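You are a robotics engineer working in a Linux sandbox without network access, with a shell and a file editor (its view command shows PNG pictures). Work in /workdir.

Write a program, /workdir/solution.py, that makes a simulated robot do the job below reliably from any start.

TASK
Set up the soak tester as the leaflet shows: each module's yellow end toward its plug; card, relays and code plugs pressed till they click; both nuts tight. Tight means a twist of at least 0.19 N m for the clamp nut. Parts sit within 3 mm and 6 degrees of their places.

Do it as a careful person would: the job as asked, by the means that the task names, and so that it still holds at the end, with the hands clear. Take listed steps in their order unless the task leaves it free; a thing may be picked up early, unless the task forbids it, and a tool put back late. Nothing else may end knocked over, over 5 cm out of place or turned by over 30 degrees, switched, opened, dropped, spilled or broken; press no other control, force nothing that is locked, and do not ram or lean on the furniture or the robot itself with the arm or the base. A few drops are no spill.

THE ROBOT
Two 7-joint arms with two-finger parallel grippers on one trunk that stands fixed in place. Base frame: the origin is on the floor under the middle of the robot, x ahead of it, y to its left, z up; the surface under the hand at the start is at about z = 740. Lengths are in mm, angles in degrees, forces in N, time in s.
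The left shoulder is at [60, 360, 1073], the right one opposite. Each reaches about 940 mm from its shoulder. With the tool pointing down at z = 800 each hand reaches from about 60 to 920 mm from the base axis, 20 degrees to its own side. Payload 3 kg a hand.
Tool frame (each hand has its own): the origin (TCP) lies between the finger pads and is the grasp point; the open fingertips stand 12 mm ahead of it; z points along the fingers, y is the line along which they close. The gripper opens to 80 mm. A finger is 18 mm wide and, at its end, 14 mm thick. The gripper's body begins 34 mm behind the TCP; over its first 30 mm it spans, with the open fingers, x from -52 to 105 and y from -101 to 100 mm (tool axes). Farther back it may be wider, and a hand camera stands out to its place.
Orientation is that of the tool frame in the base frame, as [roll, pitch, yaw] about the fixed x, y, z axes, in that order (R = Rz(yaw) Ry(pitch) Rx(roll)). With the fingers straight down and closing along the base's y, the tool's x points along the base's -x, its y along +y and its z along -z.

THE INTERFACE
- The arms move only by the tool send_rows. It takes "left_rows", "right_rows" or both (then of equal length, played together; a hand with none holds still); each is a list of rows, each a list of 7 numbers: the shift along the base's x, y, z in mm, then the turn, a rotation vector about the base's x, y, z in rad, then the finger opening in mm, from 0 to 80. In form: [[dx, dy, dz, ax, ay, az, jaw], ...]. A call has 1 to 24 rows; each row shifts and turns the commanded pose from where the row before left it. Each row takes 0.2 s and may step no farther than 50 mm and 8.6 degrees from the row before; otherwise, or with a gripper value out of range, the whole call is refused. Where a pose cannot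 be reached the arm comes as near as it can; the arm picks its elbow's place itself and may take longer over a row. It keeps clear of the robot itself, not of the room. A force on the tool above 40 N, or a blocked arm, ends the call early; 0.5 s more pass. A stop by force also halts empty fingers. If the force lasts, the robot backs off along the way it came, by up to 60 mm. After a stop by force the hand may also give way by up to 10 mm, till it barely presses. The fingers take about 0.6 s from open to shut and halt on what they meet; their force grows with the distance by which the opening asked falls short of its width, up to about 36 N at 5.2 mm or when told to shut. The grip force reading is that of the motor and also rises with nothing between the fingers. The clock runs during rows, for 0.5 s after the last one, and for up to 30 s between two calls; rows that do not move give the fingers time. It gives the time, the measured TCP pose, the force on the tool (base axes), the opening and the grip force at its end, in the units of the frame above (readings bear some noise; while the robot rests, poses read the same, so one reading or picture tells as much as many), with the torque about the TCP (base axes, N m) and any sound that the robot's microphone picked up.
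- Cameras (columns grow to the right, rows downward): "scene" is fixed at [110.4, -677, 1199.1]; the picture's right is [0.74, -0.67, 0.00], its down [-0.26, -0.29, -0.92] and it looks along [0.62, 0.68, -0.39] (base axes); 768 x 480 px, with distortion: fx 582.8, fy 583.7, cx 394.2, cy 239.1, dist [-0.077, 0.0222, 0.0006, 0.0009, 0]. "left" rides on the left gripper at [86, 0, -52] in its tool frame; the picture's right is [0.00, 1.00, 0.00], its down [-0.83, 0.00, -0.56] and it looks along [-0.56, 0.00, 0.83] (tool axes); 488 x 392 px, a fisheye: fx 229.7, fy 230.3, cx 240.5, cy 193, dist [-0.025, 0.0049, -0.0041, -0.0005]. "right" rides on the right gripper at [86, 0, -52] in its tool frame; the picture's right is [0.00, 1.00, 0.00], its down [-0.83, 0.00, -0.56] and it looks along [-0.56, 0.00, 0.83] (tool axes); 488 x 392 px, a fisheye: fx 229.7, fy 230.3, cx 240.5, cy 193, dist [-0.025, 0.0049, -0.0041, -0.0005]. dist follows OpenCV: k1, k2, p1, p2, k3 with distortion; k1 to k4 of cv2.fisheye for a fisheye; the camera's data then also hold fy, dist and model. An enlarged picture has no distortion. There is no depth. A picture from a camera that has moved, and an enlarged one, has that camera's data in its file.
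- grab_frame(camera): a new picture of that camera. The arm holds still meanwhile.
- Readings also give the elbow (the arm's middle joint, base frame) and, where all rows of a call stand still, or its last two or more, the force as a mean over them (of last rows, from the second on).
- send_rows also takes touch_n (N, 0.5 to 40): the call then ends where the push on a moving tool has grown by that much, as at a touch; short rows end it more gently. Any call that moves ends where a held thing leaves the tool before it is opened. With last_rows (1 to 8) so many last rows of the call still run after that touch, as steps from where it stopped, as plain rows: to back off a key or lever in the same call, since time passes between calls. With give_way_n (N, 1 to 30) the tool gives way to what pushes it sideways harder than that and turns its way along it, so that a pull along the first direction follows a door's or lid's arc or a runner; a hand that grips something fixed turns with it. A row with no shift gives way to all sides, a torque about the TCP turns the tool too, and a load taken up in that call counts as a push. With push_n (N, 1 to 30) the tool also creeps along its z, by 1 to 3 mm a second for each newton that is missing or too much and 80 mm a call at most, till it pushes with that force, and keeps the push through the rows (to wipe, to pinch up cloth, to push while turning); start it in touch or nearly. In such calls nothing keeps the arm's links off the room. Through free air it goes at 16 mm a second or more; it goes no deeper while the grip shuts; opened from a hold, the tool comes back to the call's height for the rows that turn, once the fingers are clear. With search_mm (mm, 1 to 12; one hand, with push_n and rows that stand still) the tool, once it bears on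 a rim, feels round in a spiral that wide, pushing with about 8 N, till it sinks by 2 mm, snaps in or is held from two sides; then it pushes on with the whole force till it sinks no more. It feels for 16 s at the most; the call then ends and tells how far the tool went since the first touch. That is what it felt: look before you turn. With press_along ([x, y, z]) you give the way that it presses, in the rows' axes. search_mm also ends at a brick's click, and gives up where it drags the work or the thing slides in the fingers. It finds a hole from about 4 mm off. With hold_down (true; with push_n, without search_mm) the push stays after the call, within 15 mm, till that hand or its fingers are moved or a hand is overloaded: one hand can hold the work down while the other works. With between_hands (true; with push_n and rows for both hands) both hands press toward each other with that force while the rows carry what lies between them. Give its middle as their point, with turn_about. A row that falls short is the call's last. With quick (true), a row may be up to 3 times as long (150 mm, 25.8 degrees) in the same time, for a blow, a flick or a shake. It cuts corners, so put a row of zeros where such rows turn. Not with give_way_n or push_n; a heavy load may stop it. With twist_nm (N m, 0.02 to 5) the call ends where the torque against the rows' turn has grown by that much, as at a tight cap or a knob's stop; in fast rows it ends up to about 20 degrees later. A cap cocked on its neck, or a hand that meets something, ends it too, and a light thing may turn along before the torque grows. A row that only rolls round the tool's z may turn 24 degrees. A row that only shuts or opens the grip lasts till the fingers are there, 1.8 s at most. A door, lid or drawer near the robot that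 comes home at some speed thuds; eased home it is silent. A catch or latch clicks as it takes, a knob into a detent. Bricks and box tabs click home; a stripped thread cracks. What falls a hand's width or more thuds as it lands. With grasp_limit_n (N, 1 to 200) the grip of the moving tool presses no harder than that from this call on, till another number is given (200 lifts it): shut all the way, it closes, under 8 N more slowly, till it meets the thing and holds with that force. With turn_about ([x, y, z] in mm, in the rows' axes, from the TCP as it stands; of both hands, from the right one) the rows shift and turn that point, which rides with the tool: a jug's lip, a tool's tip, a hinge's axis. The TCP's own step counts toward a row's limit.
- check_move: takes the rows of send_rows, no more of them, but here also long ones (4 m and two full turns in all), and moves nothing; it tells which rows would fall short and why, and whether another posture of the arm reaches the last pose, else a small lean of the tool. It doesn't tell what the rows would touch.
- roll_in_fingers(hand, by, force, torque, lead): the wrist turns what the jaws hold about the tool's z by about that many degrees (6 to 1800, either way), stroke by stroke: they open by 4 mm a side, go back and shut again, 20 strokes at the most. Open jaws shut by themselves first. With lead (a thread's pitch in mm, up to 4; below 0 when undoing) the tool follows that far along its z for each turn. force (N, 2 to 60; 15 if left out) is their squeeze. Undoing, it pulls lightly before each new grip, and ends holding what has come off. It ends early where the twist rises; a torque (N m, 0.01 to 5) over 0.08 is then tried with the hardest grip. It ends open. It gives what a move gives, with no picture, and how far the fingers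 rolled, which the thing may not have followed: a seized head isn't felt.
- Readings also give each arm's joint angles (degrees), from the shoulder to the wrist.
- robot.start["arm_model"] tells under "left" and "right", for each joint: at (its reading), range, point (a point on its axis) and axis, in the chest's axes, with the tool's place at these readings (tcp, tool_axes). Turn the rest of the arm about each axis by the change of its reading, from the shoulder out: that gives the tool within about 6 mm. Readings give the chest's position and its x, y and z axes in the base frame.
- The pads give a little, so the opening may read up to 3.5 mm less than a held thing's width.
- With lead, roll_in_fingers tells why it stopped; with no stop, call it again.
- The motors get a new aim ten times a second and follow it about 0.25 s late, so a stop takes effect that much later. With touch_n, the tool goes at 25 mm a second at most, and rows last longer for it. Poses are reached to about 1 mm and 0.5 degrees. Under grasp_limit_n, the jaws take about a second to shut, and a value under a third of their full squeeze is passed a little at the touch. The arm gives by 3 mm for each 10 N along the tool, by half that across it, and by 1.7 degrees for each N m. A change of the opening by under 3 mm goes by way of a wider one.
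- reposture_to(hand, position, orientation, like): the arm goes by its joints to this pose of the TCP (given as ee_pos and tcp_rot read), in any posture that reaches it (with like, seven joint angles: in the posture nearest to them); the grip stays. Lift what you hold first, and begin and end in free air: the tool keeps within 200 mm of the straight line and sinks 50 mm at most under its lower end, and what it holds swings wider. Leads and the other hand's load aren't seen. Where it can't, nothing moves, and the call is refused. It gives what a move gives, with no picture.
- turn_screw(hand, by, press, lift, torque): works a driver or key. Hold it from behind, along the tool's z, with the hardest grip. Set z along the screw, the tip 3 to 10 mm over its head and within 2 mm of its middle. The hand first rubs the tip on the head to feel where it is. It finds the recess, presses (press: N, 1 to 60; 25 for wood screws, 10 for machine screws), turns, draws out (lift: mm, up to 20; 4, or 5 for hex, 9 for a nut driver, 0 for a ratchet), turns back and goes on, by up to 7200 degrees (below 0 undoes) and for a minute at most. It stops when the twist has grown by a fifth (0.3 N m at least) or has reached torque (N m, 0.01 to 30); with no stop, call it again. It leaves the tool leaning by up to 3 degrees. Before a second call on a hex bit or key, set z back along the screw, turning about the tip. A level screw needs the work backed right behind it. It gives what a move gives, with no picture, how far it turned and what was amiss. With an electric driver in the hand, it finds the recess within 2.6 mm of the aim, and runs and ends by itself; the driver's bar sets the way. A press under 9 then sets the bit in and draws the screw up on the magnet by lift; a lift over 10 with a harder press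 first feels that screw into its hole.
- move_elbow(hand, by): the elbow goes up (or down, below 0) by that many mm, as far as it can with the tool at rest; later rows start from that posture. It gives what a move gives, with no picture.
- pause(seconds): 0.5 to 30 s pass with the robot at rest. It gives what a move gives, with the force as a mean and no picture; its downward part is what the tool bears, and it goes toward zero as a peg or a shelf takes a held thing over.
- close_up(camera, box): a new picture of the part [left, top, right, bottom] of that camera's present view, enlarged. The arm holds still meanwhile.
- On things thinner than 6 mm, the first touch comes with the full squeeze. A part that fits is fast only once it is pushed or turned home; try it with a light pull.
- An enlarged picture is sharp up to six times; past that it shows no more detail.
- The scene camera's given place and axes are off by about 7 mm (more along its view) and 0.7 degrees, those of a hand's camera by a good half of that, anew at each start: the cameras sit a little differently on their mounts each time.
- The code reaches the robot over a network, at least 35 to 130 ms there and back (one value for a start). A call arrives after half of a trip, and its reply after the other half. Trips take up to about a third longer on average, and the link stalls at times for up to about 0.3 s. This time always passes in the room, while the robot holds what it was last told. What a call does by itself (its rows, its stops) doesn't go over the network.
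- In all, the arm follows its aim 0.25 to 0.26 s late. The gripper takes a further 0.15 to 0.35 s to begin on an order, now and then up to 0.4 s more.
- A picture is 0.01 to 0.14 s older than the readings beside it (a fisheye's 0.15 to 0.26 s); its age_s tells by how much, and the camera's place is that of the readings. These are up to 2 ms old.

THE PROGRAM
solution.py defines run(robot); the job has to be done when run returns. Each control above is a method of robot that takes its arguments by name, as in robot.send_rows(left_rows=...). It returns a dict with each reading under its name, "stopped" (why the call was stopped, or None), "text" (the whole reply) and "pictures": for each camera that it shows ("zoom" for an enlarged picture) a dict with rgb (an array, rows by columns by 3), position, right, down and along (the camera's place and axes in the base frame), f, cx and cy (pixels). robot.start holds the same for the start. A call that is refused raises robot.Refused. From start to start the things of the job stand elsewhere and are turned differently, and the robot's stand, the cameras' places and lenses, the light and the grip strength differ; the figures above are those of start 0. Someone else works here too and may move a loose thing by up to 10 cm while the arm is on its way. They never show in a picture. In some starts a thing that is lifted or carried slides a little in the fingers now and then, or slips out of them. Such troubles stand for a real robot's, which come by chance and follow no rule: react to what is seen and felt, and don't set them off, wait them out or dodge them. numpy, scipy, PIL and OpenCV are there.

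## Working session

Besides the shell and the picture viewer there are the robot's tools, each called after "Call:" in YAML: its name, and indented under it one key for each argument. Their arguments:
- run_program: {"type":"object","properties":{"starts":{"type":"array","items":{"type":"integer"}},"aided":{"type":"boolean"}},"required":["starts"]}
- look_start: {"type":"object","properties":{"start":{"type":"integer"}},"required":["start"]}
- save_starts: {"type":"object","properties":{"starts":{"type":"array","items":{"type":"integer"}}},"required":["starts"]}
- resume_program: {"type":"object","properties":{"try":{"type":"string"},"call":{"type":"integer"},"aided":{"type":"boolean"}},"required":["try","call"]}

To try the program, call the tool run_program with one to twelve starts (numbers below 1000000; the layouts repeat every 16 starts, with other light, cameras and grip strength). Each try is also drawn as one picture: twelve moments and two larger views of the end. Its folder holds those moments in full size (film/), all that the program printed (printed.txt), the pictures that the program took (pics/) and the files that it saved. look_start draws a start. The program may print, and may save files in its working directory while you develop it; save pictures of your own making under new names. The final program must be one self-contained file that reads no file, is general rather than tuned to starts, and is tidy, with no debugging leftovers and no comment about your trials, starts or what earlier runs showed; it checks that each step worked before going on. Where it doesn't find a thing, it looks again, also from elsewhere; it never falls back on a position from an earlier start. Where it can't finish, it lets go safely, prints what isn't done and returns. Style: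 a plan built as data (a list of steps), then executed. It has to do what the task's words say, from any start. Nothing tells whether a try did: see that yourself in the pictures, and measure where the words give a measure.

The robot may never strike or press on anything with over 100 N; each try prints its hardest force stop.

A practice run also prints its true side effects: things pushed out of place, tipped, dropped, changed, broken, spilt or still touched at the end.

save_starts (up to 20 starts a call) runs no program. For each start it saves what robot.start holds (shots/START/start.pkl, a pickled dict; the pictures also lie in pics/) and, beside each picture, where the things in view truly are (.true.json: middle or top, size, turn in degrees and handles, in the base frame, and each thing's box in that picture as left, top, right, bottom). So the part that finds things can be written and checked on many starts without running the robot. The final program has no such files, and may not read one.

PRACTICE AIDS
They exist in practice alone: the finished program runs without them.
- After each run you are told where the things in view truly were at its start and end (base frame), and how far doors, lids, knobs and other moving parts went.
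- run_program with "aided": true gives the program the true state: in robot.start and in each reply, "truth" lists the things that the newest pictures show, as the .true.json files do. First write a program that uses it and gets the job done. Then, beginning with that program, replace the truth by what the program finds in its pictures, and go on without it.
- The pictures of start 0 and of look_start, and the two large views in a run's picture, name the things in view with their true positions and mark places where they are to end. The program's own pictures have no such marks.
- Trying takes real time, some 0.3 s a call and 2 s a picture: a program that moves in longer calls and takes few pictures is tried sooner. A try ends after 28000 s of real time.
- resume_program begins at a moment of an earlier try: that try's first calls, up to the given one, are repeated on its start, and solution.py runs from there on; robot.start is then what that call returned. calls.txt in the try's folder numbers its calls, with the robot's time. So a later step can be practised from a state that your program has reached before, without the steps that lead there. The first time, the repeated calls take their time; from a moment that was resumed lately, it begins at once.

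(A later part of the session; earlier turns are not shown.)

```bash
cd /workdir; cat src/d_plan.py
```

```text
# ---------------------------------------------------------------- grips, clearance and routes

@dataclass
class Handling:
    """How a kind of part is held and put in.

    tips: heights of the fingertips over its underside, the best first; offsets: shifts of the grip
    along the pads; entry: how far over its seat it first meets its guides; drop: from how far over
    its seat it may be let go.
    """
    tips: tuple
    entry: float
    offsets: tuple = (0,)
    drop: float = 0.0
    clicks: bool = False
    rolls: tuple = (0,)


HANDLING = {SOCKET: Handling((3, 5), 7.2, (0, 6, -6), drop=3.0),
            MODULE: Handling((2.8,), 2.8, (0, 3, -3), drop=0.75),
            CARD: Handling((28,), 6.5, clicks=True),
            RELAY: Handling((6, 10, 14.5), 6.7, (0, 3, -3), clicks=True),
            BAR: Handling((17,), STUD_TOP, (0, 25, -25, 50, -50, 70, -70, 90, -90), rolls=(0, 8, 14, 20, 26, 30)),
            NUT: Handling((4, 8), STUD_TOP - 34),
            **{kind: Handling((4, 8, 12), 6.7, (0, 3, -3), clicks=True) for kind in PLUGS}}


@dataclass
class Grip:
    """The tool's pose in a part's frame, the width between the pads and what speaks against it.

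    A rough grip will do for carrying but not for putting in. A rolled one holds the part by two of
    its edges, and the hand comes and goes at that slant. With no width, the shut fingertips press on it.
    """
    tool: np.ndarray
    width: float
    cost: float
    rough: bool

    def back(self, pose, height):
        """The tool's pose when it is drawn back from a part at this pose."""
        across = pose[:3, :3] @ self.tool[:3, 1]
        way = UP - across * across[2]
        return shift(*way * height / way[2])

    def centred(self, held):
        """The pose in the hand after the pads have squared the part up and brought it to their middle."""
        middle = apply(held, self.tool[:3, 3])
        squaring = np.degrees(np.cross(held[:3, :3] @ self.tool[:3, 1], [0, 1, 0]))
        return shift(middle[0], 0, middle[2]) @ turn(*squaring) @ shift(*-middle) @ held


def grips_of(kind):
    how, grips = HANDLING[kind], []
    yaws = (0, 90, 180, 270)[:{1: 4, 2: 2}.get(len(kind.turns), 1)]
    leans = (0, 4, 8, 12, 16, 20, 25, 30, 35, 40)
    for yaw, lean, tip, offset, roll in product(yaws, {*leans, *(-a for a in leans)}, how.tips, how.offsets,
                                                {*how.rolls, *(-a for a in how.rolls)}):
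        width = kind.size[1 if yaw % 180 == 0 else 0]
        if width > 70 or (kind is BAR and abs(lean) > 8):
            continue
        a = np.radians(abs(lean))
        height = tip + TIP * np.cos(a) + 9 * np.sin(a)
        tool = turn(z=yaw) @ shift(offset, 0, height) @ turn(x=roll) @ tool_pose((0, 0, 0), 0, lean)
        cost = ((lean / 12) ** 2 + (roll / 10) ** 2 + 8 * (tip - how.tips[0]) / (kind.size[2] - tip)
                + 14 * abs(offset) / max(kind.size[:2]))
        rough = bool(roll or abs(offset) > 30 or kind is NUT and lean)
        grips.append(Grip(tool, width + min(abs(roll) / 7, 2.6), cost, rough))
    return sorted(grips, key=lambda grip: grip.cost)


def grips_all_round(kind, pose):
    """Grips from above across any two of a part's faces that stand about upright at this pose."""
    grips, shifts = [], np.array(list(product(np.arange(-9, 9.1, 1.5), np.arange(0, 20, 1.5))))
    pieces = [box for box in kind.solids if box.half.prod() > 0.2 * kind.solids[0].half.prod()]
    pieces += [CARD.box] * (kind is CARD)
    for piece, (across, first, second) in product(pieces, (np.roll(np.eye(3), k, axis=0) for k in range(3))):
        width, centre = 2 * across @ piece.half, piece.pose[:3, 3]
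        if not 6 < width < 70 or abs(pose[2, :3] @ across) > 0.5:
            continue
        face = np.array(list(product(np.arange(-29.5, 30), repeat=2))) @ [first, second]
        for side in (-0.5, 0.5):
            face = face[np.min([box.distance(centre + face + side * width * across) for box in kind.solids], 0) < 0.45]
        for sign, angle in product((1, -1), np.radians(range(0, 360, 5))):
            along, axes = first * np.cos(angle) + second * np.sin(angle), shift(*centre)
            axes[:3, :3] = np.c_[np.cross(sign * across, along), sign * across, along]
            if pose[2, :3] @ along > -0.5:
                continue
            spots = face @ axes[:3, [0, 2]]
            touched = (np.abs(spots + shifts[:, None] - [0, 3]) < 9).all(2)
            for (x, z), area, moment in zip(shifts, touched.sum(1), touched @ spots):
                if area >= 24:
                    cost = 400 / min(area, 160) + np.linalg.norm(moment) / area / 2 + (x / 8) ** 2 + abs(centre[1]) / 20
                    grips.append(Grip(axes @ shift(-x, 0, -z), width, cost, True))
    return grips


def skin(box, spacing):
    """Points all over a block's faces."""
    grids = [np.linspace(-1, 1, int(np.ceil(2 * h / spacing)) + 1) for h in box.half]
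    points = np.stack(np.meshgrid(*grids), -1).reshape(-1, 3)
    return apply(box.pose, points[np.abs(points).max(1) > 0.999] * box.half)


def hand_skin():
    """Points on the hand: place when shut, side that they open to, and berth to give."""
    rows = []
    for box in fingers(0):
        points = skin(box, 3.5)
        berth = 0.0 if box.pose[2, 3] > 0 else 0.5
        rows.append(np.c_[points, np.tile([np.sign(box.pose[1, 3]), berth], (len(points), 1))])
    for box in [*PALM, WRIST]:
        points = skin(box, 7)
        points = points[box.distance(points) < 3]
        rows.append(np.c_[points, np.tile([0, 3.0], (len(points), 1))])
    return np.vstack(rows)


HAND = hand_skin()
HAND_CORNERS = np.vstack([np.c_[box.corners(), np.full(8, berth)]
                          for boxes, berth in ((fingers(30), 0.0), (PALM, 3.0)) for box in boxes])
GRIPS = {kind: grips_of(kind) for kind in KINDS}
SKINS = {kind: np.vstack([skin(box, 4) for box in kind.solids]) for kind in KINDS}


def room_round(points, berths, solids, enough):
    """The least clearance between the points and the bench or solids, as far as it is under enough."""
    least = min(enough, np.min(points[:, 2] - BENCH - berths))
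    for box in solids:
        near = (np.abs(points - box.pose[:3, 3]) < np.abs(box.pose[:3, :3]) @ box.half + enough + 3).all(1)
        if near.any():
            least = min(least, np.min(box.distance(points[near]) - berths[near]))
    return least


def room_for_hand(tool, opening, solids, enough=5.0):
    points = apply(tool, HAND[:, :3] + np.outer(HAND[:, 3], [0, opening / 2, 0]))
    near = [box for box in solids if np.linalg.norm(box.pose[:3, 3] - tool[:3, 3]) - np.linalg.norm(box.half) < 200]
    top = max([BENCH] + [box.pose[2, 3] + np.abs(box.pose[2, :3]) @ box.half for box in near])
    low = points[:, 2] < top + enough + 3
    return room_round(points[low], HAND[low, 4], near, enough) if low.any() else enough


def room_to_grip(grip, pose, opening, solids):
    """The least room that the hand has on its way down to a part at this pose."""
    room = np.inf
    for height in (0, 8, 18, 30):
        if room >= 0.5:
            room = min(room, room_for_hand(grip.back(pose, height) @ pose @ grip.tool, opening, solids))
    return room


def room_for_part(kind, pose, solids, enough=5.0):
    points = apply(pose, SKINS[kind])
    return room_round(points, np.zeros(len(points)), solids, enough)


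@dataclass(eq=False)
class Part:
    kind: Kind
    pose: np.ndarray
    seated: bool = False

    @property
    def astray(self):
        """Whether it neither stands on the bench nor sits in its seat."""
        return not self.seated and (tilt_of(self.pose) > 6 or self.pose[2, 3] > BENCH + 9)


@dataclass
class Leg:
    """One carry: the arm takes the part at its start pose with a grip and brings it to the goal.

    The play is by how much wider than the grip the fingers are as they come down. A part that is
    rolled over on the bench passes through the poses of the roll.
    """
    cost: float
    arm: Arm
    part: Part
    grip: Grip
    start: np.ndarray
    goal: np.ndarray
    final: bool
    play: float = 9.0
    roll: tuple = ()


def stance(arm, kind, grip, pose, solids, at_seat, coming_from=None):
    """The cost of holding a part at a pose with this grip, and the best of the part's like turns.

    A long part should not have to swing far on its way there.
    """
    best = (np.inf, None)
    lift, play = (HANDLING[kind].drop, 4) if at_seat else (0, 7)
    for yaw in kind.turns:
        turned = pose @ turn(z=yaw)
        tool = turned @ grip.tool
        cost = arm.effort(tool) + (yaw_of(tool @ DOWN) / 80) ** 2
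        if coming_from is not None and cost < best[0]:
            cost += ((arm.heading(tool) - arm.heading(coming_from @ grip.tool)) * max(kind.size) / 1e4) ** 2
        if cost < best[0]:
            room = room_to_grip(grip, shift(z=lift) @ turned, grip.width + play, solids)
            if room >= 0.5 and cost + 6 / room - 1.2 < best[0]:
                best = (cost + 6 / room - 1.2, turned)
    return best


def taking_cost(arms, part, solids):
    least = np.inf
    for grip, arm in product(GRIPS[part.kind], arms):
        if grip.cost < least:
            least = min(least, grip.cost + stance(arm, part.kind, grip, part.pose, solids, False)[0])
    return least


def best_leg(arms, part, goal, solids, final, bound):
    """The cheapest carry of a part to a goal, if one costs less than the bound."""
    best = None
    for grip, arm in product(GRIPS[part.kind], arms):
        if grip.cost >= bound:
            break
        if final and grip.rough:
            continue
        if not any(arm.reaches(goal @ turn(z=yaw) @ grip.tool) for yaw in part.kind.turns[:2]):
            continue
        taking, start = stance(arm, part.kind, grip, part.pose, solids, False)
        if grip.cost + taking < bound:
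            putting, end = stance(arm, part.kind, grip, goal, solids, final, start)
            if grip.cost + taking + putting < bound:
                bound = grip.cost + taking + putting
                best = Leg(bound, arm, part, grip, start, end, final)
    return best


def free_spots(kind, solids, near):
    """A few places on the bench in front of the tester with room for the part, the handiest first."""
    spots = []
    for x, y in product(range(-190 if kind is not BAR else -150, -100, 20), range(-180, 181, 20)):
        pose = shift(x, y, BENCH)
        points = apply(pose, SKINS[kind][::5])
        room = min(box.distance(points).min() for box in solids)
        if room > 12:
            spots.append((np.hypot(x - near[0], y - near[1]) / 12 - min(room, 42), pose))
    chosen = []
    for _, pose in sorted(spots, key=lambda spot: spot[0]):
        if len(chosen) < 4 and all(gap(pose, other) > 55 for other in chosen):
            chosen.append(pose)
    return chosen


def turns_lacking(kind, pose):
    """How many quarter turns a part lacks to be upright once it has come to lie."""
    return round(tilt_of(levelled(kind, pose)) / 90)


def settling(kind, pose):
    """The cost of letting a part go at this slant: the turns that it then still lacks, and how far it
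    tips before it lies. The card can only lie flat."""
    up, slant = pose[2, :3], angle_between(pose, levelled(kind, pose))
    if kind is CARD:
        return np.inf if abs(up[0]) < 0.5 else 15 * (1 - abs(up[0]))
    if kind is BAR:
        return np.inf if abs(up[1]) > 0.05 or slant > 22.5 else 70 * turns_lacking(kind, pose) + (slant / 8) ** 2
    _, aside, down = np.argsort(np.abs(up))
    slant /= np.degrees(np.arctan2(kind.size[aside], kind.size[down]))
    return np.inf if slant > 0.55 else 40 * turns_lacking(kind, pose) + 30 * slant ** 2


@cache
def ways_to_lie(kind, axis):
    """Poses on the bench, turned about one of the part's axes, and what it costs to let it go in each."""
    poses = [turn(x=90 * (axis == 2)) @ turn(*np.eye(3)[axis] * angle) for angle in range(0, 360, 2 if kind is BAR else 5)]
    poses = [grounded(kind, shift(*-kind.middle(pose)) @ pose) for pose in poses if settling(kind, pose) < np.inf]
    return np.reshape(poses, (-1, 4, 4)), np.array([settling(kind, pose) for pose in poses])


def strain(tools):
    """The cost of the hand's lean and nearness to the bench at each of these poses."""
    room = (tools[:, 2, :3] @ HAND_CORNERS[:, :3].T - HAND_CORNERS[:, 3]).min(1) + tools[:, 2, 3] - BENCH
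    return np.where((room > 0.8) & (tools[:, 2, 2] < -0.48), 6 * (1 + tools[:, 2, 2]) + 3 / np.clip(room, 0.8, 3), np.inf)


def best_way_to_lie(kind, grip):
    """The cost and the pose of the best way to put a part down with this grip."""
    poses, costs = ways_to_lie(kind, int(np.abs(grip.tool[:3, 1]).argmax()))
    costs = costs + strain(poses @ grip.tool)
    return (costs.min(), poses[costs.argmin()]) if len(costs) else (np.inf, np.eye(4))


def places_to_lie(arm, kind, grip, lying, solids, start):
    """Free places for a part that the hand brings from a start pose and lets go at this slant: the
    best one for each way that it may be turned, the handiest first."""
    places, turned = [], set()
    for x, y, yaw in product((-190, -160, -130, -90, -50), range(-280, 281, 40), range(0, 360, 30)):
        pose = shift(x, y) @ turn(z=yaw) @ lying
        tool = pose @ grip.tool
        awkward = arm.effort(tool) + arm.effort(shift(z=50) @ tool)
        if awkward < np.inf:
            length, _, _, spin = arm.joints(tool)
            swing = abs(arm.heading(tool) - arm.heading(start)) * max(kind.size) / 1e4
            places.append((gap(tool, start) / 60 + swing + awkward + abs(length - 590) / 40 + abs(spin + 40) / 60, yaw, pose))
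    for berth in (45, 25, 10):
        for _, yaw, pose in sorted(places, key=lambda place: place[0]):
            points = apply(pose, SKINS[kind][::5])
            if (yaw not in turned and points[:, 0].min() > -235
                    and min(box.distance(points).min() for box in solids) > berth
                    and room_for_hand(shift(z=5) @ pose @ grip.tool, grip.width + 7, solids, 6) > 5):
                turned.add(yaw)
                yield pose


def best_play(part, grip, solids):
    """The most room that the fingers can have on both their sides as they come down round a part,
    and by how much wider than the grip they are opened for it."""
    solids = solids + [box.at(part.pose) for box in part.kind.solids]
    best = (-np.inf, None)
    for play in (8, 6, 4):
        if best[0] < play / 2 - 0.6:
            best = max(best, (room_to_grip(grip, part.pose, grip.width + play, solids), play))
    return best


def righting_grips(kind, pose):
    """The grips on a part that lies so, each with its cost and the best way to put it down, the cheapest first."""
    grips = grips_all_round(kind, pose)
    strains = strain(pose @ np.reshape([grip.tool for grip in grips], (-1, 4, 4)))
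    options = [(grip.cost + cost, grip, *best_way_to_lie(kind, grip)) for grip, cost in zip(grips, strains) if cost < np.inf]
    options = [(cost + letting_go, grip, lying) for cost, grip, letting_go, lying in options if letting_go < np.inf]
    return sorted(options, key=lambda option: option[0])


@cache
def rolling(start, end):
    """The bar's poses as it is rolled over on the bench, without sliding, from one slant to another."""
    angle, corners = wrap(end - start), np.vstack([box.corners() for box in BAR.solids])
    poses, n = [grounded(BAR, turn(y=start))], int(abs(angle) / 6) + 1
    for _ in range(n):
        pivot = min(apply(poses[-1], corners), key=lambda corner: corner[2])
        poses.append(grounded(BAR, shift(*pivot) @ turn(y=angle / n) @ shift(*-pivot) @ poses[-1]))
    return inverse(poses[0]) @ poses


def slant_of(bar):
    return round(degrees(atan2(-bar[2, 0], bar[2, 2])))


def rolling_cost(arm, grip, poses, solids):
    """What speaks against rolling the bar through these poses. Only so may it be held by a foot."""
    if len(poses) < 8 or abs(poses[0, 2, 1]) > 0.02 or not arm.reaches(poses[-1] @ grip.tool):
        return np.inf
    points = np.vstack([apply(pose, SKINS[BAR][::7]) for pose in [*poses[2::4], levelled(BAR, poses[-1])]])
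    free = (points[:, 0].min() > -230 and points[:, 2].min() < BENCH + 3
            and all(box.distance(points).min() > 6 for box in solids)
            and all(room_for_hand(pose @ grip.tool, grip.width + 5, solids, 1) > 0.5 for pose in poses[::-4]))
    return 2 * np.mean([arm.effort(pose @ grip.tool) for pose in poses]) if free else np.inf


def righting_legs(arms, part, solids, options):
    """Carries that bring a part to a free place and as near to upright as the hand's lean allows."""
    legs = []
    for (cost, grip, lying), arm in product(options, arms):
        bound, tool = min([leg.cost for leg in legs], default=np.inf), part.pose @ grip.tool
        if cost > bound:
            break
        cost, roll = cost + arm.effort(tool), ()
        if cost < bound and part.kind is BAR and abs(grip.tool[1, 1]) > 0.9:
            roll = tuple(poses := part.pose @ rolling(slant_of(part.pose), slant_of(lying)))
            cost, lying = cost + rolling_cost(arm, grip, poses, solids), roll[-1]
        if cost < bound and arm.reaches(shift(z=30) @ tool) and room_for_hand(tool, grip.width + 4, solids, 0.6) > 0.5:
            room, play = best_play(part, grip, solids)
            if room >= 0.5:
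                legs.append(Leg(cost + 10 / room, arm, part, grip, part.pose, lying, False, play, roll))
    for leg in sorted(legs, key=lambda leg: leg.cost):
        places = places_to_lie(leg.arm, part.kind, leg.grip, leg.goal, solids, part.pose @ leg.grip.tool)
        for rank, goal in enumerate([leg.goal] if leg.roll else places):
            yield replace(leg, goal=goal, cost=leg.cost + rank / 2)


def dragging_leg(arms, part, solids):
    """A way to draw a part under the shut fingertips to where it lies freer or nearer, or None."""
    kind, points = part.kind, apply(part.pose, SKINS[part.kind])
    walls = [box for box in solids if box.corners()[:, 2].max() > points[:, 2].min() + 1.5]
    ways = []
    for angle in range(0, 360, 30):
        steps = [apply(turn(z=angle), [length, 0, 0]) for length in range(0, 61, 5)]
        rooms = [min(box.distance(points + step).min() for box in walls) for step in steps]
        ways += [(step[0] / 4 + n - min(rooms[n], 30), step) for n, step in enumerate(steps)
                 if n > 3 and min(rooms[:n + 1]) > min(rooms[0], 2) - 0.7 and (points + step)[:, 0].min() > -235]
    for cost, step in sorted(ways, key=lambda way: way[0])[:20]:
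        legs = []
        for yaw, lean, along in product(range(0, 360, 30), (0, 15, -15, 30, -30), (0, 0.25, -0.25)):
            x, y, _ = kind.middle(part.pose @ shift(0, along * kind.size[1]))
            tool = tool_pose((x, y, points[:, 2].min()), yaw, lean)
            tips = apply(tool, prism(rect(0, 0, 18, 29), TIP))
            spot = tips[tips[:, 2] < tips[:, 2].min() + 1].mean(0)
            top = points[np.hypot(*(points - [x, y, 0])[:, :2].T) < 14, 2].max()
            tool = shift(*([x, y, top] - spot)) @ tool
            ends = [tool, shift(*step) @ tool]
            for arm in arms:
                effort = sum(arm.effort(shift(z=z) @ end) for end in ends for z in (0, 20)) + abs(lean) / 5 + 20 * abs(along)
                if effort < min([leg.cost for leg in legs], default=np.inf) and all(
                        room_for_hand(shift(*step * share) @ tool, 0, solids) > 1.5 for share in np.linspace(0, 1, 7)):
                    legs.append(Leg(effort, arm, part, Grip(inverse(part.pose) @ tool, 0, 0, True), part.pose,
                                    shift(*step) @ part.pose, False, 0))
        if legs:
            return legs[-1]
    return None


def flat_card_leg(arms, part, seat, solids):
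    """A carry of a fallen card straight to its slot: the hand leans one way here and the other way there."""
    best, bound = None, np.inf
    for grip, yaw, arm in product(grips_all_round(CARD, part.pose), CARD.turns, arms):
        goal = seat @ turn(z=yaw)
        ends = np.array([part.pose, goal]) @ grip.tool
        cost = grip.cost + strain(ends).sum() if grip.width > 55 else np.inf
        if cost < bound:
            cost += sum(arm.effort(shift(z=height) @ tool) / 2 for tool in ends for height in (0, 30))
        if cost < bound:
            rooms = np.array([room_for_hand(tool, grip.width + 8, solids) for tool in ends])
            if rooms.min() >= 0.5 and cost + (3 / rooms).sum() < bound:
                bound = cost + (3 / rooms).sum()
                best = Leg(bound, arm, part, grip, part.pose, goal, True, 8)
    return best
```

```bash
cd /workdir; sed -n 1,380p src/e_cell.py
```

```text
# ---------------------------------------------------------------- the work

@dataclass
class Step:
    """One item of the plan; its action is the name of a method of the cell."""
    action: str
    name: str
    kind: Kind
    seat: np.ndarray = None


NUT_SEATS = (('left', shift(STUD_X, STUD_Y, 34)), ('right', shift(STUD_X, -STUD_Y, 34)))
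PLAN = ([Step('gather', kind.name, kind) for kind in (MODULE, RELAY, *PLUGS, NUT)]
        + [Step('install', f'socket {n}', SOCKET, shift(0, y)) for n, y in enumerate(CHANNELS, 1)]
        + [Step('install', f'module {n}', MODULE, shift(0, y, 8.2)) for n, y in enumerate(CHANNELS, 1)]
        + [Step('install', 'card', CARD, shift(SLOT_X, 0, 2.5))]
        + [Step('install', f'relay {n}', RELAY, shift(RELAY_X, y)) for n, y in enumerate(CHANNELS, 1)]
        + [Step('install', kind.name, kind, shift(PLUG_X, y)) for kind, y in zip(PLUGS, CHANNELS)]
        + [Step('install', 'clamp bar', BAR, shift(STUD_X))]
        + [Step('install', f'{side} nut', NUT, seat) for side, seat in NUT_SEATS]
        + [Step('tighten', f'{side} nut', NUT, seat) for side, seat in NUT_SEATS[::-1]])

ATTEMPTS, CARRIES = 10, 7
HAND_OVER_COST, FARTHEST_LANE, DRAG_PUSH = 14.0, 26.0, 5.0
SEARCH = ((0, 0), (1.1, 0), (-1.1, 0), (0, 0.9), (0, -0.9), (2.2, 0), (-2.2, 0),
          (1.2, 1.1), (-1.2, -1.1), (1.2, -1.1), (-1.2, 1.1), (3.3, 0), (-3.3, 0))
NUT_LEAD, NUT_TORQUES = 1.25, (0.34, 0.28, 0.24, 0.24)
SURVEYS = (((-100, 130, 226), (-100, 330, 226)),
           ((-60, 50, 200), (-60, 240, 200), (-70, 440, 200)),
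           ((-140, 90, 260), (-140, 390, 260)))


@dataclass
class Load:
    """A part in the fingers: its pose in the tool's frame, how well it fitted that, and the opening."""
    leg: Leg
    held: np.ndarray
    share: float
    width: float


def sits(kind, pose, seat):
    """Whether a part at this pose is in its seat."""
    offs = [inverse(seat) @ pose @ turn(z=yaw) for yaw in kind.turns]
    return any(np.hypot(*off[:2, 3]) < 2 and off[2, 3] < 1.3
               and (tilt_of(off) if kind is NUT else np.linalg.norm(turn_of(off))) < 3.5 for off in offs)


class Cell:
    """The two arms and what is known of the things on the bench."""

    def __init__(self, robot):
        self.arms = [Arm(robot, 'left'), Arm(robot, 'right')]
        self.parts, self.holder, self.leaflet = [], [], []
        self.busy, self.load, self.lost_near = None, None, {}

    def solids(self, without=None):
        return (TESTER + self.holder + self.leaflet
                + [box.at(part.pose) for part in self.parts if part is not without for box in part.kind.solids])

    def by_colour(self, without=None):
        """The blocks of the known things, by the colours that they may show."""
        known = defaultdict(lambda: [Box(box.pose, box.half + 14) for box in self.leaflet])
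        known['green'] += [PLATE]
        for colour in ('black', 'steel'):
            known[colour] += TESTER[1:] + self.holder
        for part in self.parts:
            for colour in PAINT[part.kind] if part is not without else ():
                known[colour].append(part.kind.box.at(part.pose))
        return known

    def loose(self, kind):
        return [part for part in self.parts if part.kind is kind and not part.seated]

    def missing(self, kind):
        return (sum(step.kind is kind and step.action == 'install' for step in PLAN)
                - sum(part.kind is kind for part in self.parts))

    def lose(self, part, pose):
        """Forgets a part whose pose is no longer sure, but for where to look for it."""
        self.parts.remove(part)
        x, y, _ = middle = part.kind.middle(pose)
        self.lost_near[part.kind] = np.array([x, y, 9 if over_plate(middle) else BENCH + 8])

    # ---- moving about

    def park(self, arm):
        place = [PARKING[0], PARKING[1] * arm.side, PARKING[2]]
        goal = inverse(arm.frame) @ tool_pose(place)
        with suppress(OutOfReach):
            arm.move(shift(z=max(0, goal[2, 3] - 90 - arm.aim[2, 3])) @ arm.aim, goal, step=45)
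        if arm.twist() > 25 or gap(arm.aim, goal) > 10:
            log('  REPOSTURE', arm.name, arm.reading('joint angles').round())  #DBG
            arm.command('reposture_to', hand=arm.name, position=place, orientation=[180, 0, 180], like=list(POSTURE))
            arm.restart()

    def use(self, arm):
        """One arm works at a time; the other waits at the side."""
        if self.busy and (self.busy is not arm or arm.twist() > 65):
            self.park(self.busy)
        self.busy = arm

    def travel(self, arm, goal, jaw=None):
        """Goes up, across and down. A load is carried low, and not along the tester's far edge, behind
        which no hand could fetch it."""
        load = self.load
        solids = self.solids(load and load.leg.part)
        opening = load.width if load else max(arm.reading('width'), jaw or 0)
        if jaw and room_for_hand(arm.aim, opening, solids) < 4:
            arm.move(shift(z=45) @ arm.aim, step=20)
        start = arm.aim

        def clear(stops, berth):
            return all(room_for_hand(pose, opening, solids, berth + 1) > berth
                       and (not load or room_for_part(load.leg.part.kind, pose @ load.held, solids, 7) > berth)
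                       for a, b in zip(stops, stops[1:]) for pose in
                       arm.between(a, b, np.linspace(0, 1, int(max(gap(a, b) / 8, angle_between(a, b) / 4)) + 2)))

        def way(height, lane):
            a, b = (shift(z=max(0, height - pose[2, 3])) @ pose for pose in (start, goal))
            if lane is None:
                return [a, b]
            lengths = np.cumsum([abs(a[0, 3] - lane), abs(b[1, 3] - a[1, 3]), abs(b[0, 3] - lane) + 1e-6])
            corners = arm.between(a, b, lengths[:2] / lengths[2])
            for corner, end in zip(corners, (a, b)):
                corner[:2, 3] = lane, end[1, 3]
            return [a, *corners, b]

        if not load and gap(start, goal) < 150 and clear([start, goal], 6):
            arm.move(goal, step=25, jaw=jaw)
            return
        lowest, lanes = min(start[2, 3], goal[2, 3]), [None]
        if load and gap(start, goal) > 30:
            lowest = max(lowest, BENCH + 24 + goal[2, 3] - load.leg.part.kind.corners(goal @ load.held)[:, 2].min())
            nearer = min(start[0, 3], goal[0, 3])
            lanes = [None, nearer] if nearer < FARTHEST_LANE else [FARTHEST_LANE]
        for berth, height, lane in product((6, 3, 0) if load else (20, 6, 0), np.arange(min(lowest, 230), 260, 6), lanes):
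            stops = way(height, lane)
            if clear(stops, berth):
                break
        else:
            raise Trouble(f'the {arm.name} arm has no clear way')
        stops = [start, *stops, goal]
        arm.move(*(b for a, b in zip(stops, stops[1:]) if gap(a, b) > 0.1 or b is goal),
                 step=25 if load else 40, jaw=jaw)

    # ---- looking

    def prepare(self):
        """Each hand finds the tester and learns its camera's place and its fingers' reach."""
        for arm in self.arms:
            self.park(arm)
        for arm in self.arms:
            self.use(arm)
            for x, y in ((680, 110), (640, 0), (680, 250), (600, 150)):
                arm.move(tool_pose([x, y * arm.side, 980]))
                arm.gain = bench_gain(arm.picture())
                tester = find_tester(arm.picture())
                if tester is not None:
                    break
            else:
                raise Trouble('the tester is not to be seen')
            arm.work_in(tester)
            for attempt in range(3):
                try:
                    calibrate(arm)
                    gauge_fingers(arm)
                    break
                except Trouble:
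                    if attempt == 2:
                        raise
                    arm.move(shift(z=60) @ arm.aim, step=20)

    def survey(self, round_number=0, sought=None):
        """Looks the bench over with both hands and notes the upright loose parts anew. Returns the views.

        A part that does not show keeps its place as an obstacle, unless it is of the kind that is sought.
        """
        seen, wide = [], []
        for arm in sorted(self.arms, key=lambda a: a is not self.busy):
            self.use(arm)
            zooms = []
            for x, y, z in SURVEYS[round_number % len(SURVEYS)]:
                self.travel(arm, tool_pose([x, y * arm.side, z]), jaw=80)
                wide.append(arm.picture())
                zooms += [arm.close_up(prism(rect(middle, y * arm.side, depth, 270), BENCH), 0)
                          for middle, depth in ((-140, 200), (60, 240))]
            seen.append((zooms, wide[-len(zooms) // 2:]))
        self.leaflet = self.leaflet or [box for box in [find_leaflet(wide)] if box]
        before = [part for part in self.parts if not (part.seated or part.astray)]
        self.parts = [part for part in self.parts if part not in before]
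        dump('survey', 'bar', [v for zooms, whole in seen for v in zooms + whole], [(p.kind.name, p.pose) for p in before + self.parts])  #DBG
        for kind in KINDS:
            level = BENCH + (6 if kind is CARD else 0)
            solids = [PLATE] + [box.at(part.pose) for part in self.parts for box in part.kind.solids]
            solids += self.holder * (kind is not CARD)
            last_seen = [part.pose for part in before if part.kind is kind]
            found = [f for zooms, whole in seen if self.missing(kind)
                     for f in recognise(zooms + whole * (kind is BAR), kind, level, solids, last_seen)]
            for f in distinct(found, kind)[:self.missing(kind)]:
                self.parts.append(Part(kind, f.pose))
                if kind is CARD and CARD not in self.lost_near:
                    self.holder = [HOLDER.at(shift(*f.pose[:3, 3]) @ turn(z=yaw_of(f.pose)))]
            for pose in last_seen if kind is not sought else ():
                if self.missing(kind) and all(gap(pose, part.pose) > 12 for part in self.loose(kind)):
                    self.parts.append(Part(kind, pose))
        log('survey', round_number, {k.name: self.missing(k) for k in KINDS if self.missing(k)}, [b.pose[:2, 3] for b in self.leaflet])  #DBG
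        return [view for zooms, _ in seen for view in zooms]

    def take_stock(self, kind, round_number):
        """Surveys the bench, and looks closely at whatever may be a lost part of this kind."""
        for part in self.loose(kind):
            if part.astray:
                self.lose(part, part.pose)
        undisturbed = [part.pose for part in self.loose(kind)]
        views = self.survey(round_number, kind)
        near = [self.lost_near[kind]] if kind in self.lost_near else []
        for part in self.loose(kind):
            if near and all(gap(part.pose, pose) > 3 for pose in undisturbed):
                self.review(part)
        if not self.missing(kind):
            return
        spots = []
        for spot, _ in sorted(odd_patches(views, kind, self.by_colour()),
                              key=lambda patch: patch[1] + sum(np.linalg.norm(patch[0] - p) for p in near) / 80):
            if all(np.linalg.norm(spot - other) > max(kind.size) for other in spots):
                spots.append(spot)
        log('  odd', near, spots[:6])  #DBG
        for spot in spots[:3] + near:
            pose = self.examine(kind, spot) if self.missing(kind) else None
            if pose is not None:
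                self.parts.append(Part(kind, pose))

    def look_round(self, point, size):
        """Close views of a spot from four sides, by the hand that gets the farthest round it."""
        solids, best = self.solids(), (np.inf, None, [])
        for arm in self.arms:
            options = []
            for yaw, lean, ahead, back in product(range(-135, 136, 45), (0, 15, 30), (0, 40, 80), (0, 50)):
                tool = tool_pose(point, yaw, lean) @ shift(-ahead, 0, -70 - 0.8 * min(size, 120) - back)
                ray = (tool @ MOUNT)[:3, 3] - point
                ray /= np.linalg.norm(ray)
                if ray[2] > 0.57 and arm.effort(tool) < 1 and room_for_hand(tool, 80, solids, 21) > 20:
                    options.append((tool, ray, back / 250))
            chosen = sorted(options, key=lambda option: option[1][2] - option[2])[-1:]
            while len(chosen) < min(4, len(options)):
                chosen.append(min(options, key=lambda option: max(option[1] @ c[1] for c in chosen) + option[2]))
            bunching = sum(a[1] @ b[1] for a, b in combinations(chosen, 2)) - 0.1 * (arm is self.busy)
            if len(chosen) == 4 and bunching < best[0]:
                best = (bunching, arm, [option[0] for option in chosen])
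        _, arm, tools = best
        views = []
        for tool in sorted(tools, key=lambda tool: arm.joints(tool)[3]):
            self.use(arm)
            with suppress(OutOfReach):
                self.travel(arm, tool, jaw=80)
            views.append(arm.close_up(prism(circle(*point[:2], size + 24), point[2]), 14))
        return views

    def examine(self, kind, point, part=None):
        """The pose of a part that lies anyhow near a point, or None if no new one is there."""
        views, solids = self.look_round(point, max(kind.size)), self.solids(part)
        dump('examine', kind.name, views, (point, [(p.kind.name, p.pose) for p in self.parts if p is not part]))  #DBG
        pose = locate(views, kind, point, self.by_colour(part), solids) if views else None
        log(' ->', None if pose is None else (kind.middle(pose), pose[2, :3], round(yaw_of(pose))), 'call', CALLS[0])  #DBG
        if pose is None or any(box.distance(kind.middle(pose)[None])[0] < -1 for box in solids):
            return None
        return pose

    def review(self, part):
        """Sees which way up a part lies that may have tumbled."""
        pose = self.examine(part.kind, part.kind.middle(part.pose), part)
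        part.pose = part.pose if pose is None else pose

    def viewpoints(self, arm, kind, pose, hover, solids):
        """Two poses over the hover pose from which the part is seen from well apart."""
        corners = kind.corners(pose)
        axes, rays = turn(z=yaw_of(hover @ DOWN)), []
        for ahead, aside, up in product((-20, 10, 40, 70), (0, 50, -50), np.array([35, 70]) + 0.4 * max(kind.size)):
            tool = shift(*apply(axes, [ahead, aside, up])) @ hover
            lens = arm.lens(tool)
            if (arm.reaches(tool) and lens.inside(lens.project(corners), 12).all()
                    and room_for_hand(tool, 80, solids, 16) > 15):
                ray = lens.eye - corners.mean(0)
                rays.append((tool, ray / np.linalg.norm(ray)))
        if len(rays) < 2:
            return [shift(z=up) @ hover for up in (90, 45)]
        last = (hover @ MOUNT)[:3, 3] - corners.mean(0)
        last /= np.linalg.norm(last)
        a, b = min(combinations(rays, 2), key=lambda p: max(p[0][1] @ p[1][1], p[0][1] @ last, p[1][1] @ last)
                   - 0.05 * max(p[0][1][2], p[1][1][2]))
        return sorted((a[0], b[0]), key=lambda tool: -tool[2, 3])

    def measure(self, views, part, pose, reaches):
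        """The pose of a part that lies about, from close views."""
        kind = part.kind
        lean = 0.15 if kind is not CARD and angle_between(part.pose, levelled(kind, part.pose)) < 1.5 else 3
        yaw = 0.01 if kind is NUT and abs(pose[2, 2]) > 0.99 else 15
        spread = (6, 6, 1 if len(views) > 1 else 0.1, lean, lean, yaw)
        found = max((fit(views, kind, pose, spread, reaches[k:], self.solids(part)) for k in range(len(reaches) - 1)),
                    key=lambda found: found.count)
        log('  seen', len(views), (found.pose - pose)[:3, 3], round(found.share, 2), round(found.last_share, 2), 'z', round(found.pose[2, 3], 1))  #DBG
        doubtful = found.share < 0.7 and kind is not BAR and coloured(views[0], kind, found.pose) < 0.15
        if doubtful or found.share < 0.55 or found.last_share < 0.42:
            dump('miss', kind.name, views, pose)  #DBG
            raise Trouble(f'the {kind.name} is not where it was')
        return found.pose

    def look_in_hand(self, view, part, held, reaches=(4, 2, 1, 0.6, 0.4), pivoting=False):
        """The part's pose in the tool's frame. One view doesn't tell its distance, so it is taken to
        have slid straight up or down, unless it may have turned between the pads too."""
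        about = view.tool if part.kind is BAR else view.tool @ held @ part.kind.box.pose
        axes = shift(*about[:3, 3]) @ turn(z=yaw_of(view.tool @ DOWN))
        spread = (1, 0.5, 3, 0.3, 6, 0.7) if pivoting or part.kind is BAR else (0.02, 0.5, 3, 0.3, 0.02, 0.5)
        found = fit([view], part.kind, view.tool @ held, spread, reaches, self.solids(part), axes)
        return replace(found, pose=inverse(view.tool) @ found.pose)

    # ---- choosing the way

    def toward_seat(self, parts, step):
        """The next carry of one of these parts: straight to the seat, or to a spot for a better grip."""
        best, bound = None, np.inf
        parts = [part for part in parts if tilt_of(part.pose) < 30]
        for part in parts:
            leg = best_leg(self.arms, part, step.seat, self.solids(part), True, bound)
            best, bound = (leg, leg.cost) if leg else (best, bound)
        if not parts or step.kind is CARD or bound < HAND_OVER_COST:
            return best
        for spot in free_spots(step.kind, self.solids(), (-120, step.seat[1, 3] / 2 + 40 * (step.kind is not NUT))):
            second = best_leg(self.arms, Part(step.kind, spot), step.seat, self.solids(), True, bound - HAND_OVER_COST)
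            for part in parts if second else ():
                rest = second.cost + HAND_OVER_COST
                leg = best_leg(self.arms, part, spot, self.solids(part), False, 2 * (bound - rest))
                best, bound = (leg, leg.cost / 2 + rest) if leg else (best, bound)
        return best

    def to_front(self, part):
        """The cheapest carry of a part that stands to a free spot in front of the tester."""
        spots = free_spots(part.kind, self.solids(), (-120, part.pose[1, 3])) if tilt_of(part.pose) < 30 else []
        legs = [best_leg(self.arms, part, spot, self.solids(part), False, np.inf) for spot in spots]
        return min(filter(None, legs), key=lambda leg: leg.cost, default=None)

    def blocked_later(self, part):
        """Whether the parts that go in before this one will make it much harder to get at."""
        steps = [step for step in PLAN if step.action == 'install']
        earlier = steps[:max(n for n, step in enumerate(steps) if step.kind is part.kind)]
        return (taking_cost(self.arms, part, self.solids(part)) + 8
                < taking_cost(self.arms, part, TESTER + self.holder + self.leaflet
                              + [box.at(step.seat) for step in earlier for box in step.kind.solids]))

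    def from_lying(self, part, step):
        """The next carry of a part that has fallen over or is hemmed in: the one from which it goes on best."""
        kind, solids, options = part.kind, self.solids(part), {}

        def cost_from_there(leg):
            after = Part(kind, grounded(kind, levelled(kind, leg.goal)))
            face = tuple(after.pose[2, :3].round(2))
            if kind is CARD:
                onward = flat_card_leg(self.arms, after, step.seat, solids)
            elif not after.astray:
                return leg.cost
            else:
                if face not in options:
                    options[face] = [option for option in righting_grips(kind, after.pose)
                                     if turns_lacking(kind, option[2]) < turns_lacking(kind, after.pose)]
                onward = next(righting_legs(self.arms, after, solids, options[face]), None)
            return leg.cost + (onward.cost if onward else 100)

        leg = flat_card_leg(self.arms, part, step.seat, solids) if kind is CARD else None
        legs = [leg] if leg else list(islice(righting_legs(self.arms, part, solids, righting_grips(kind, part.pose)), 16))
        return min(legs, key=cost_from_there) if legs[1:] else legs[0] if legs else dragging_leg(self.arms, part, solids)

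    def choose(self, step):
        """The next carry for a step. A part that has gone astray comes first, since it may be in the way."""
        loose = self.loose(step.kind)
        for parts in [[part] for part in loose if part.astray] + [[part for part in loose if not part.astray]]:
            leg = self.toward_seat(parts, step)
            for part in parts:
```

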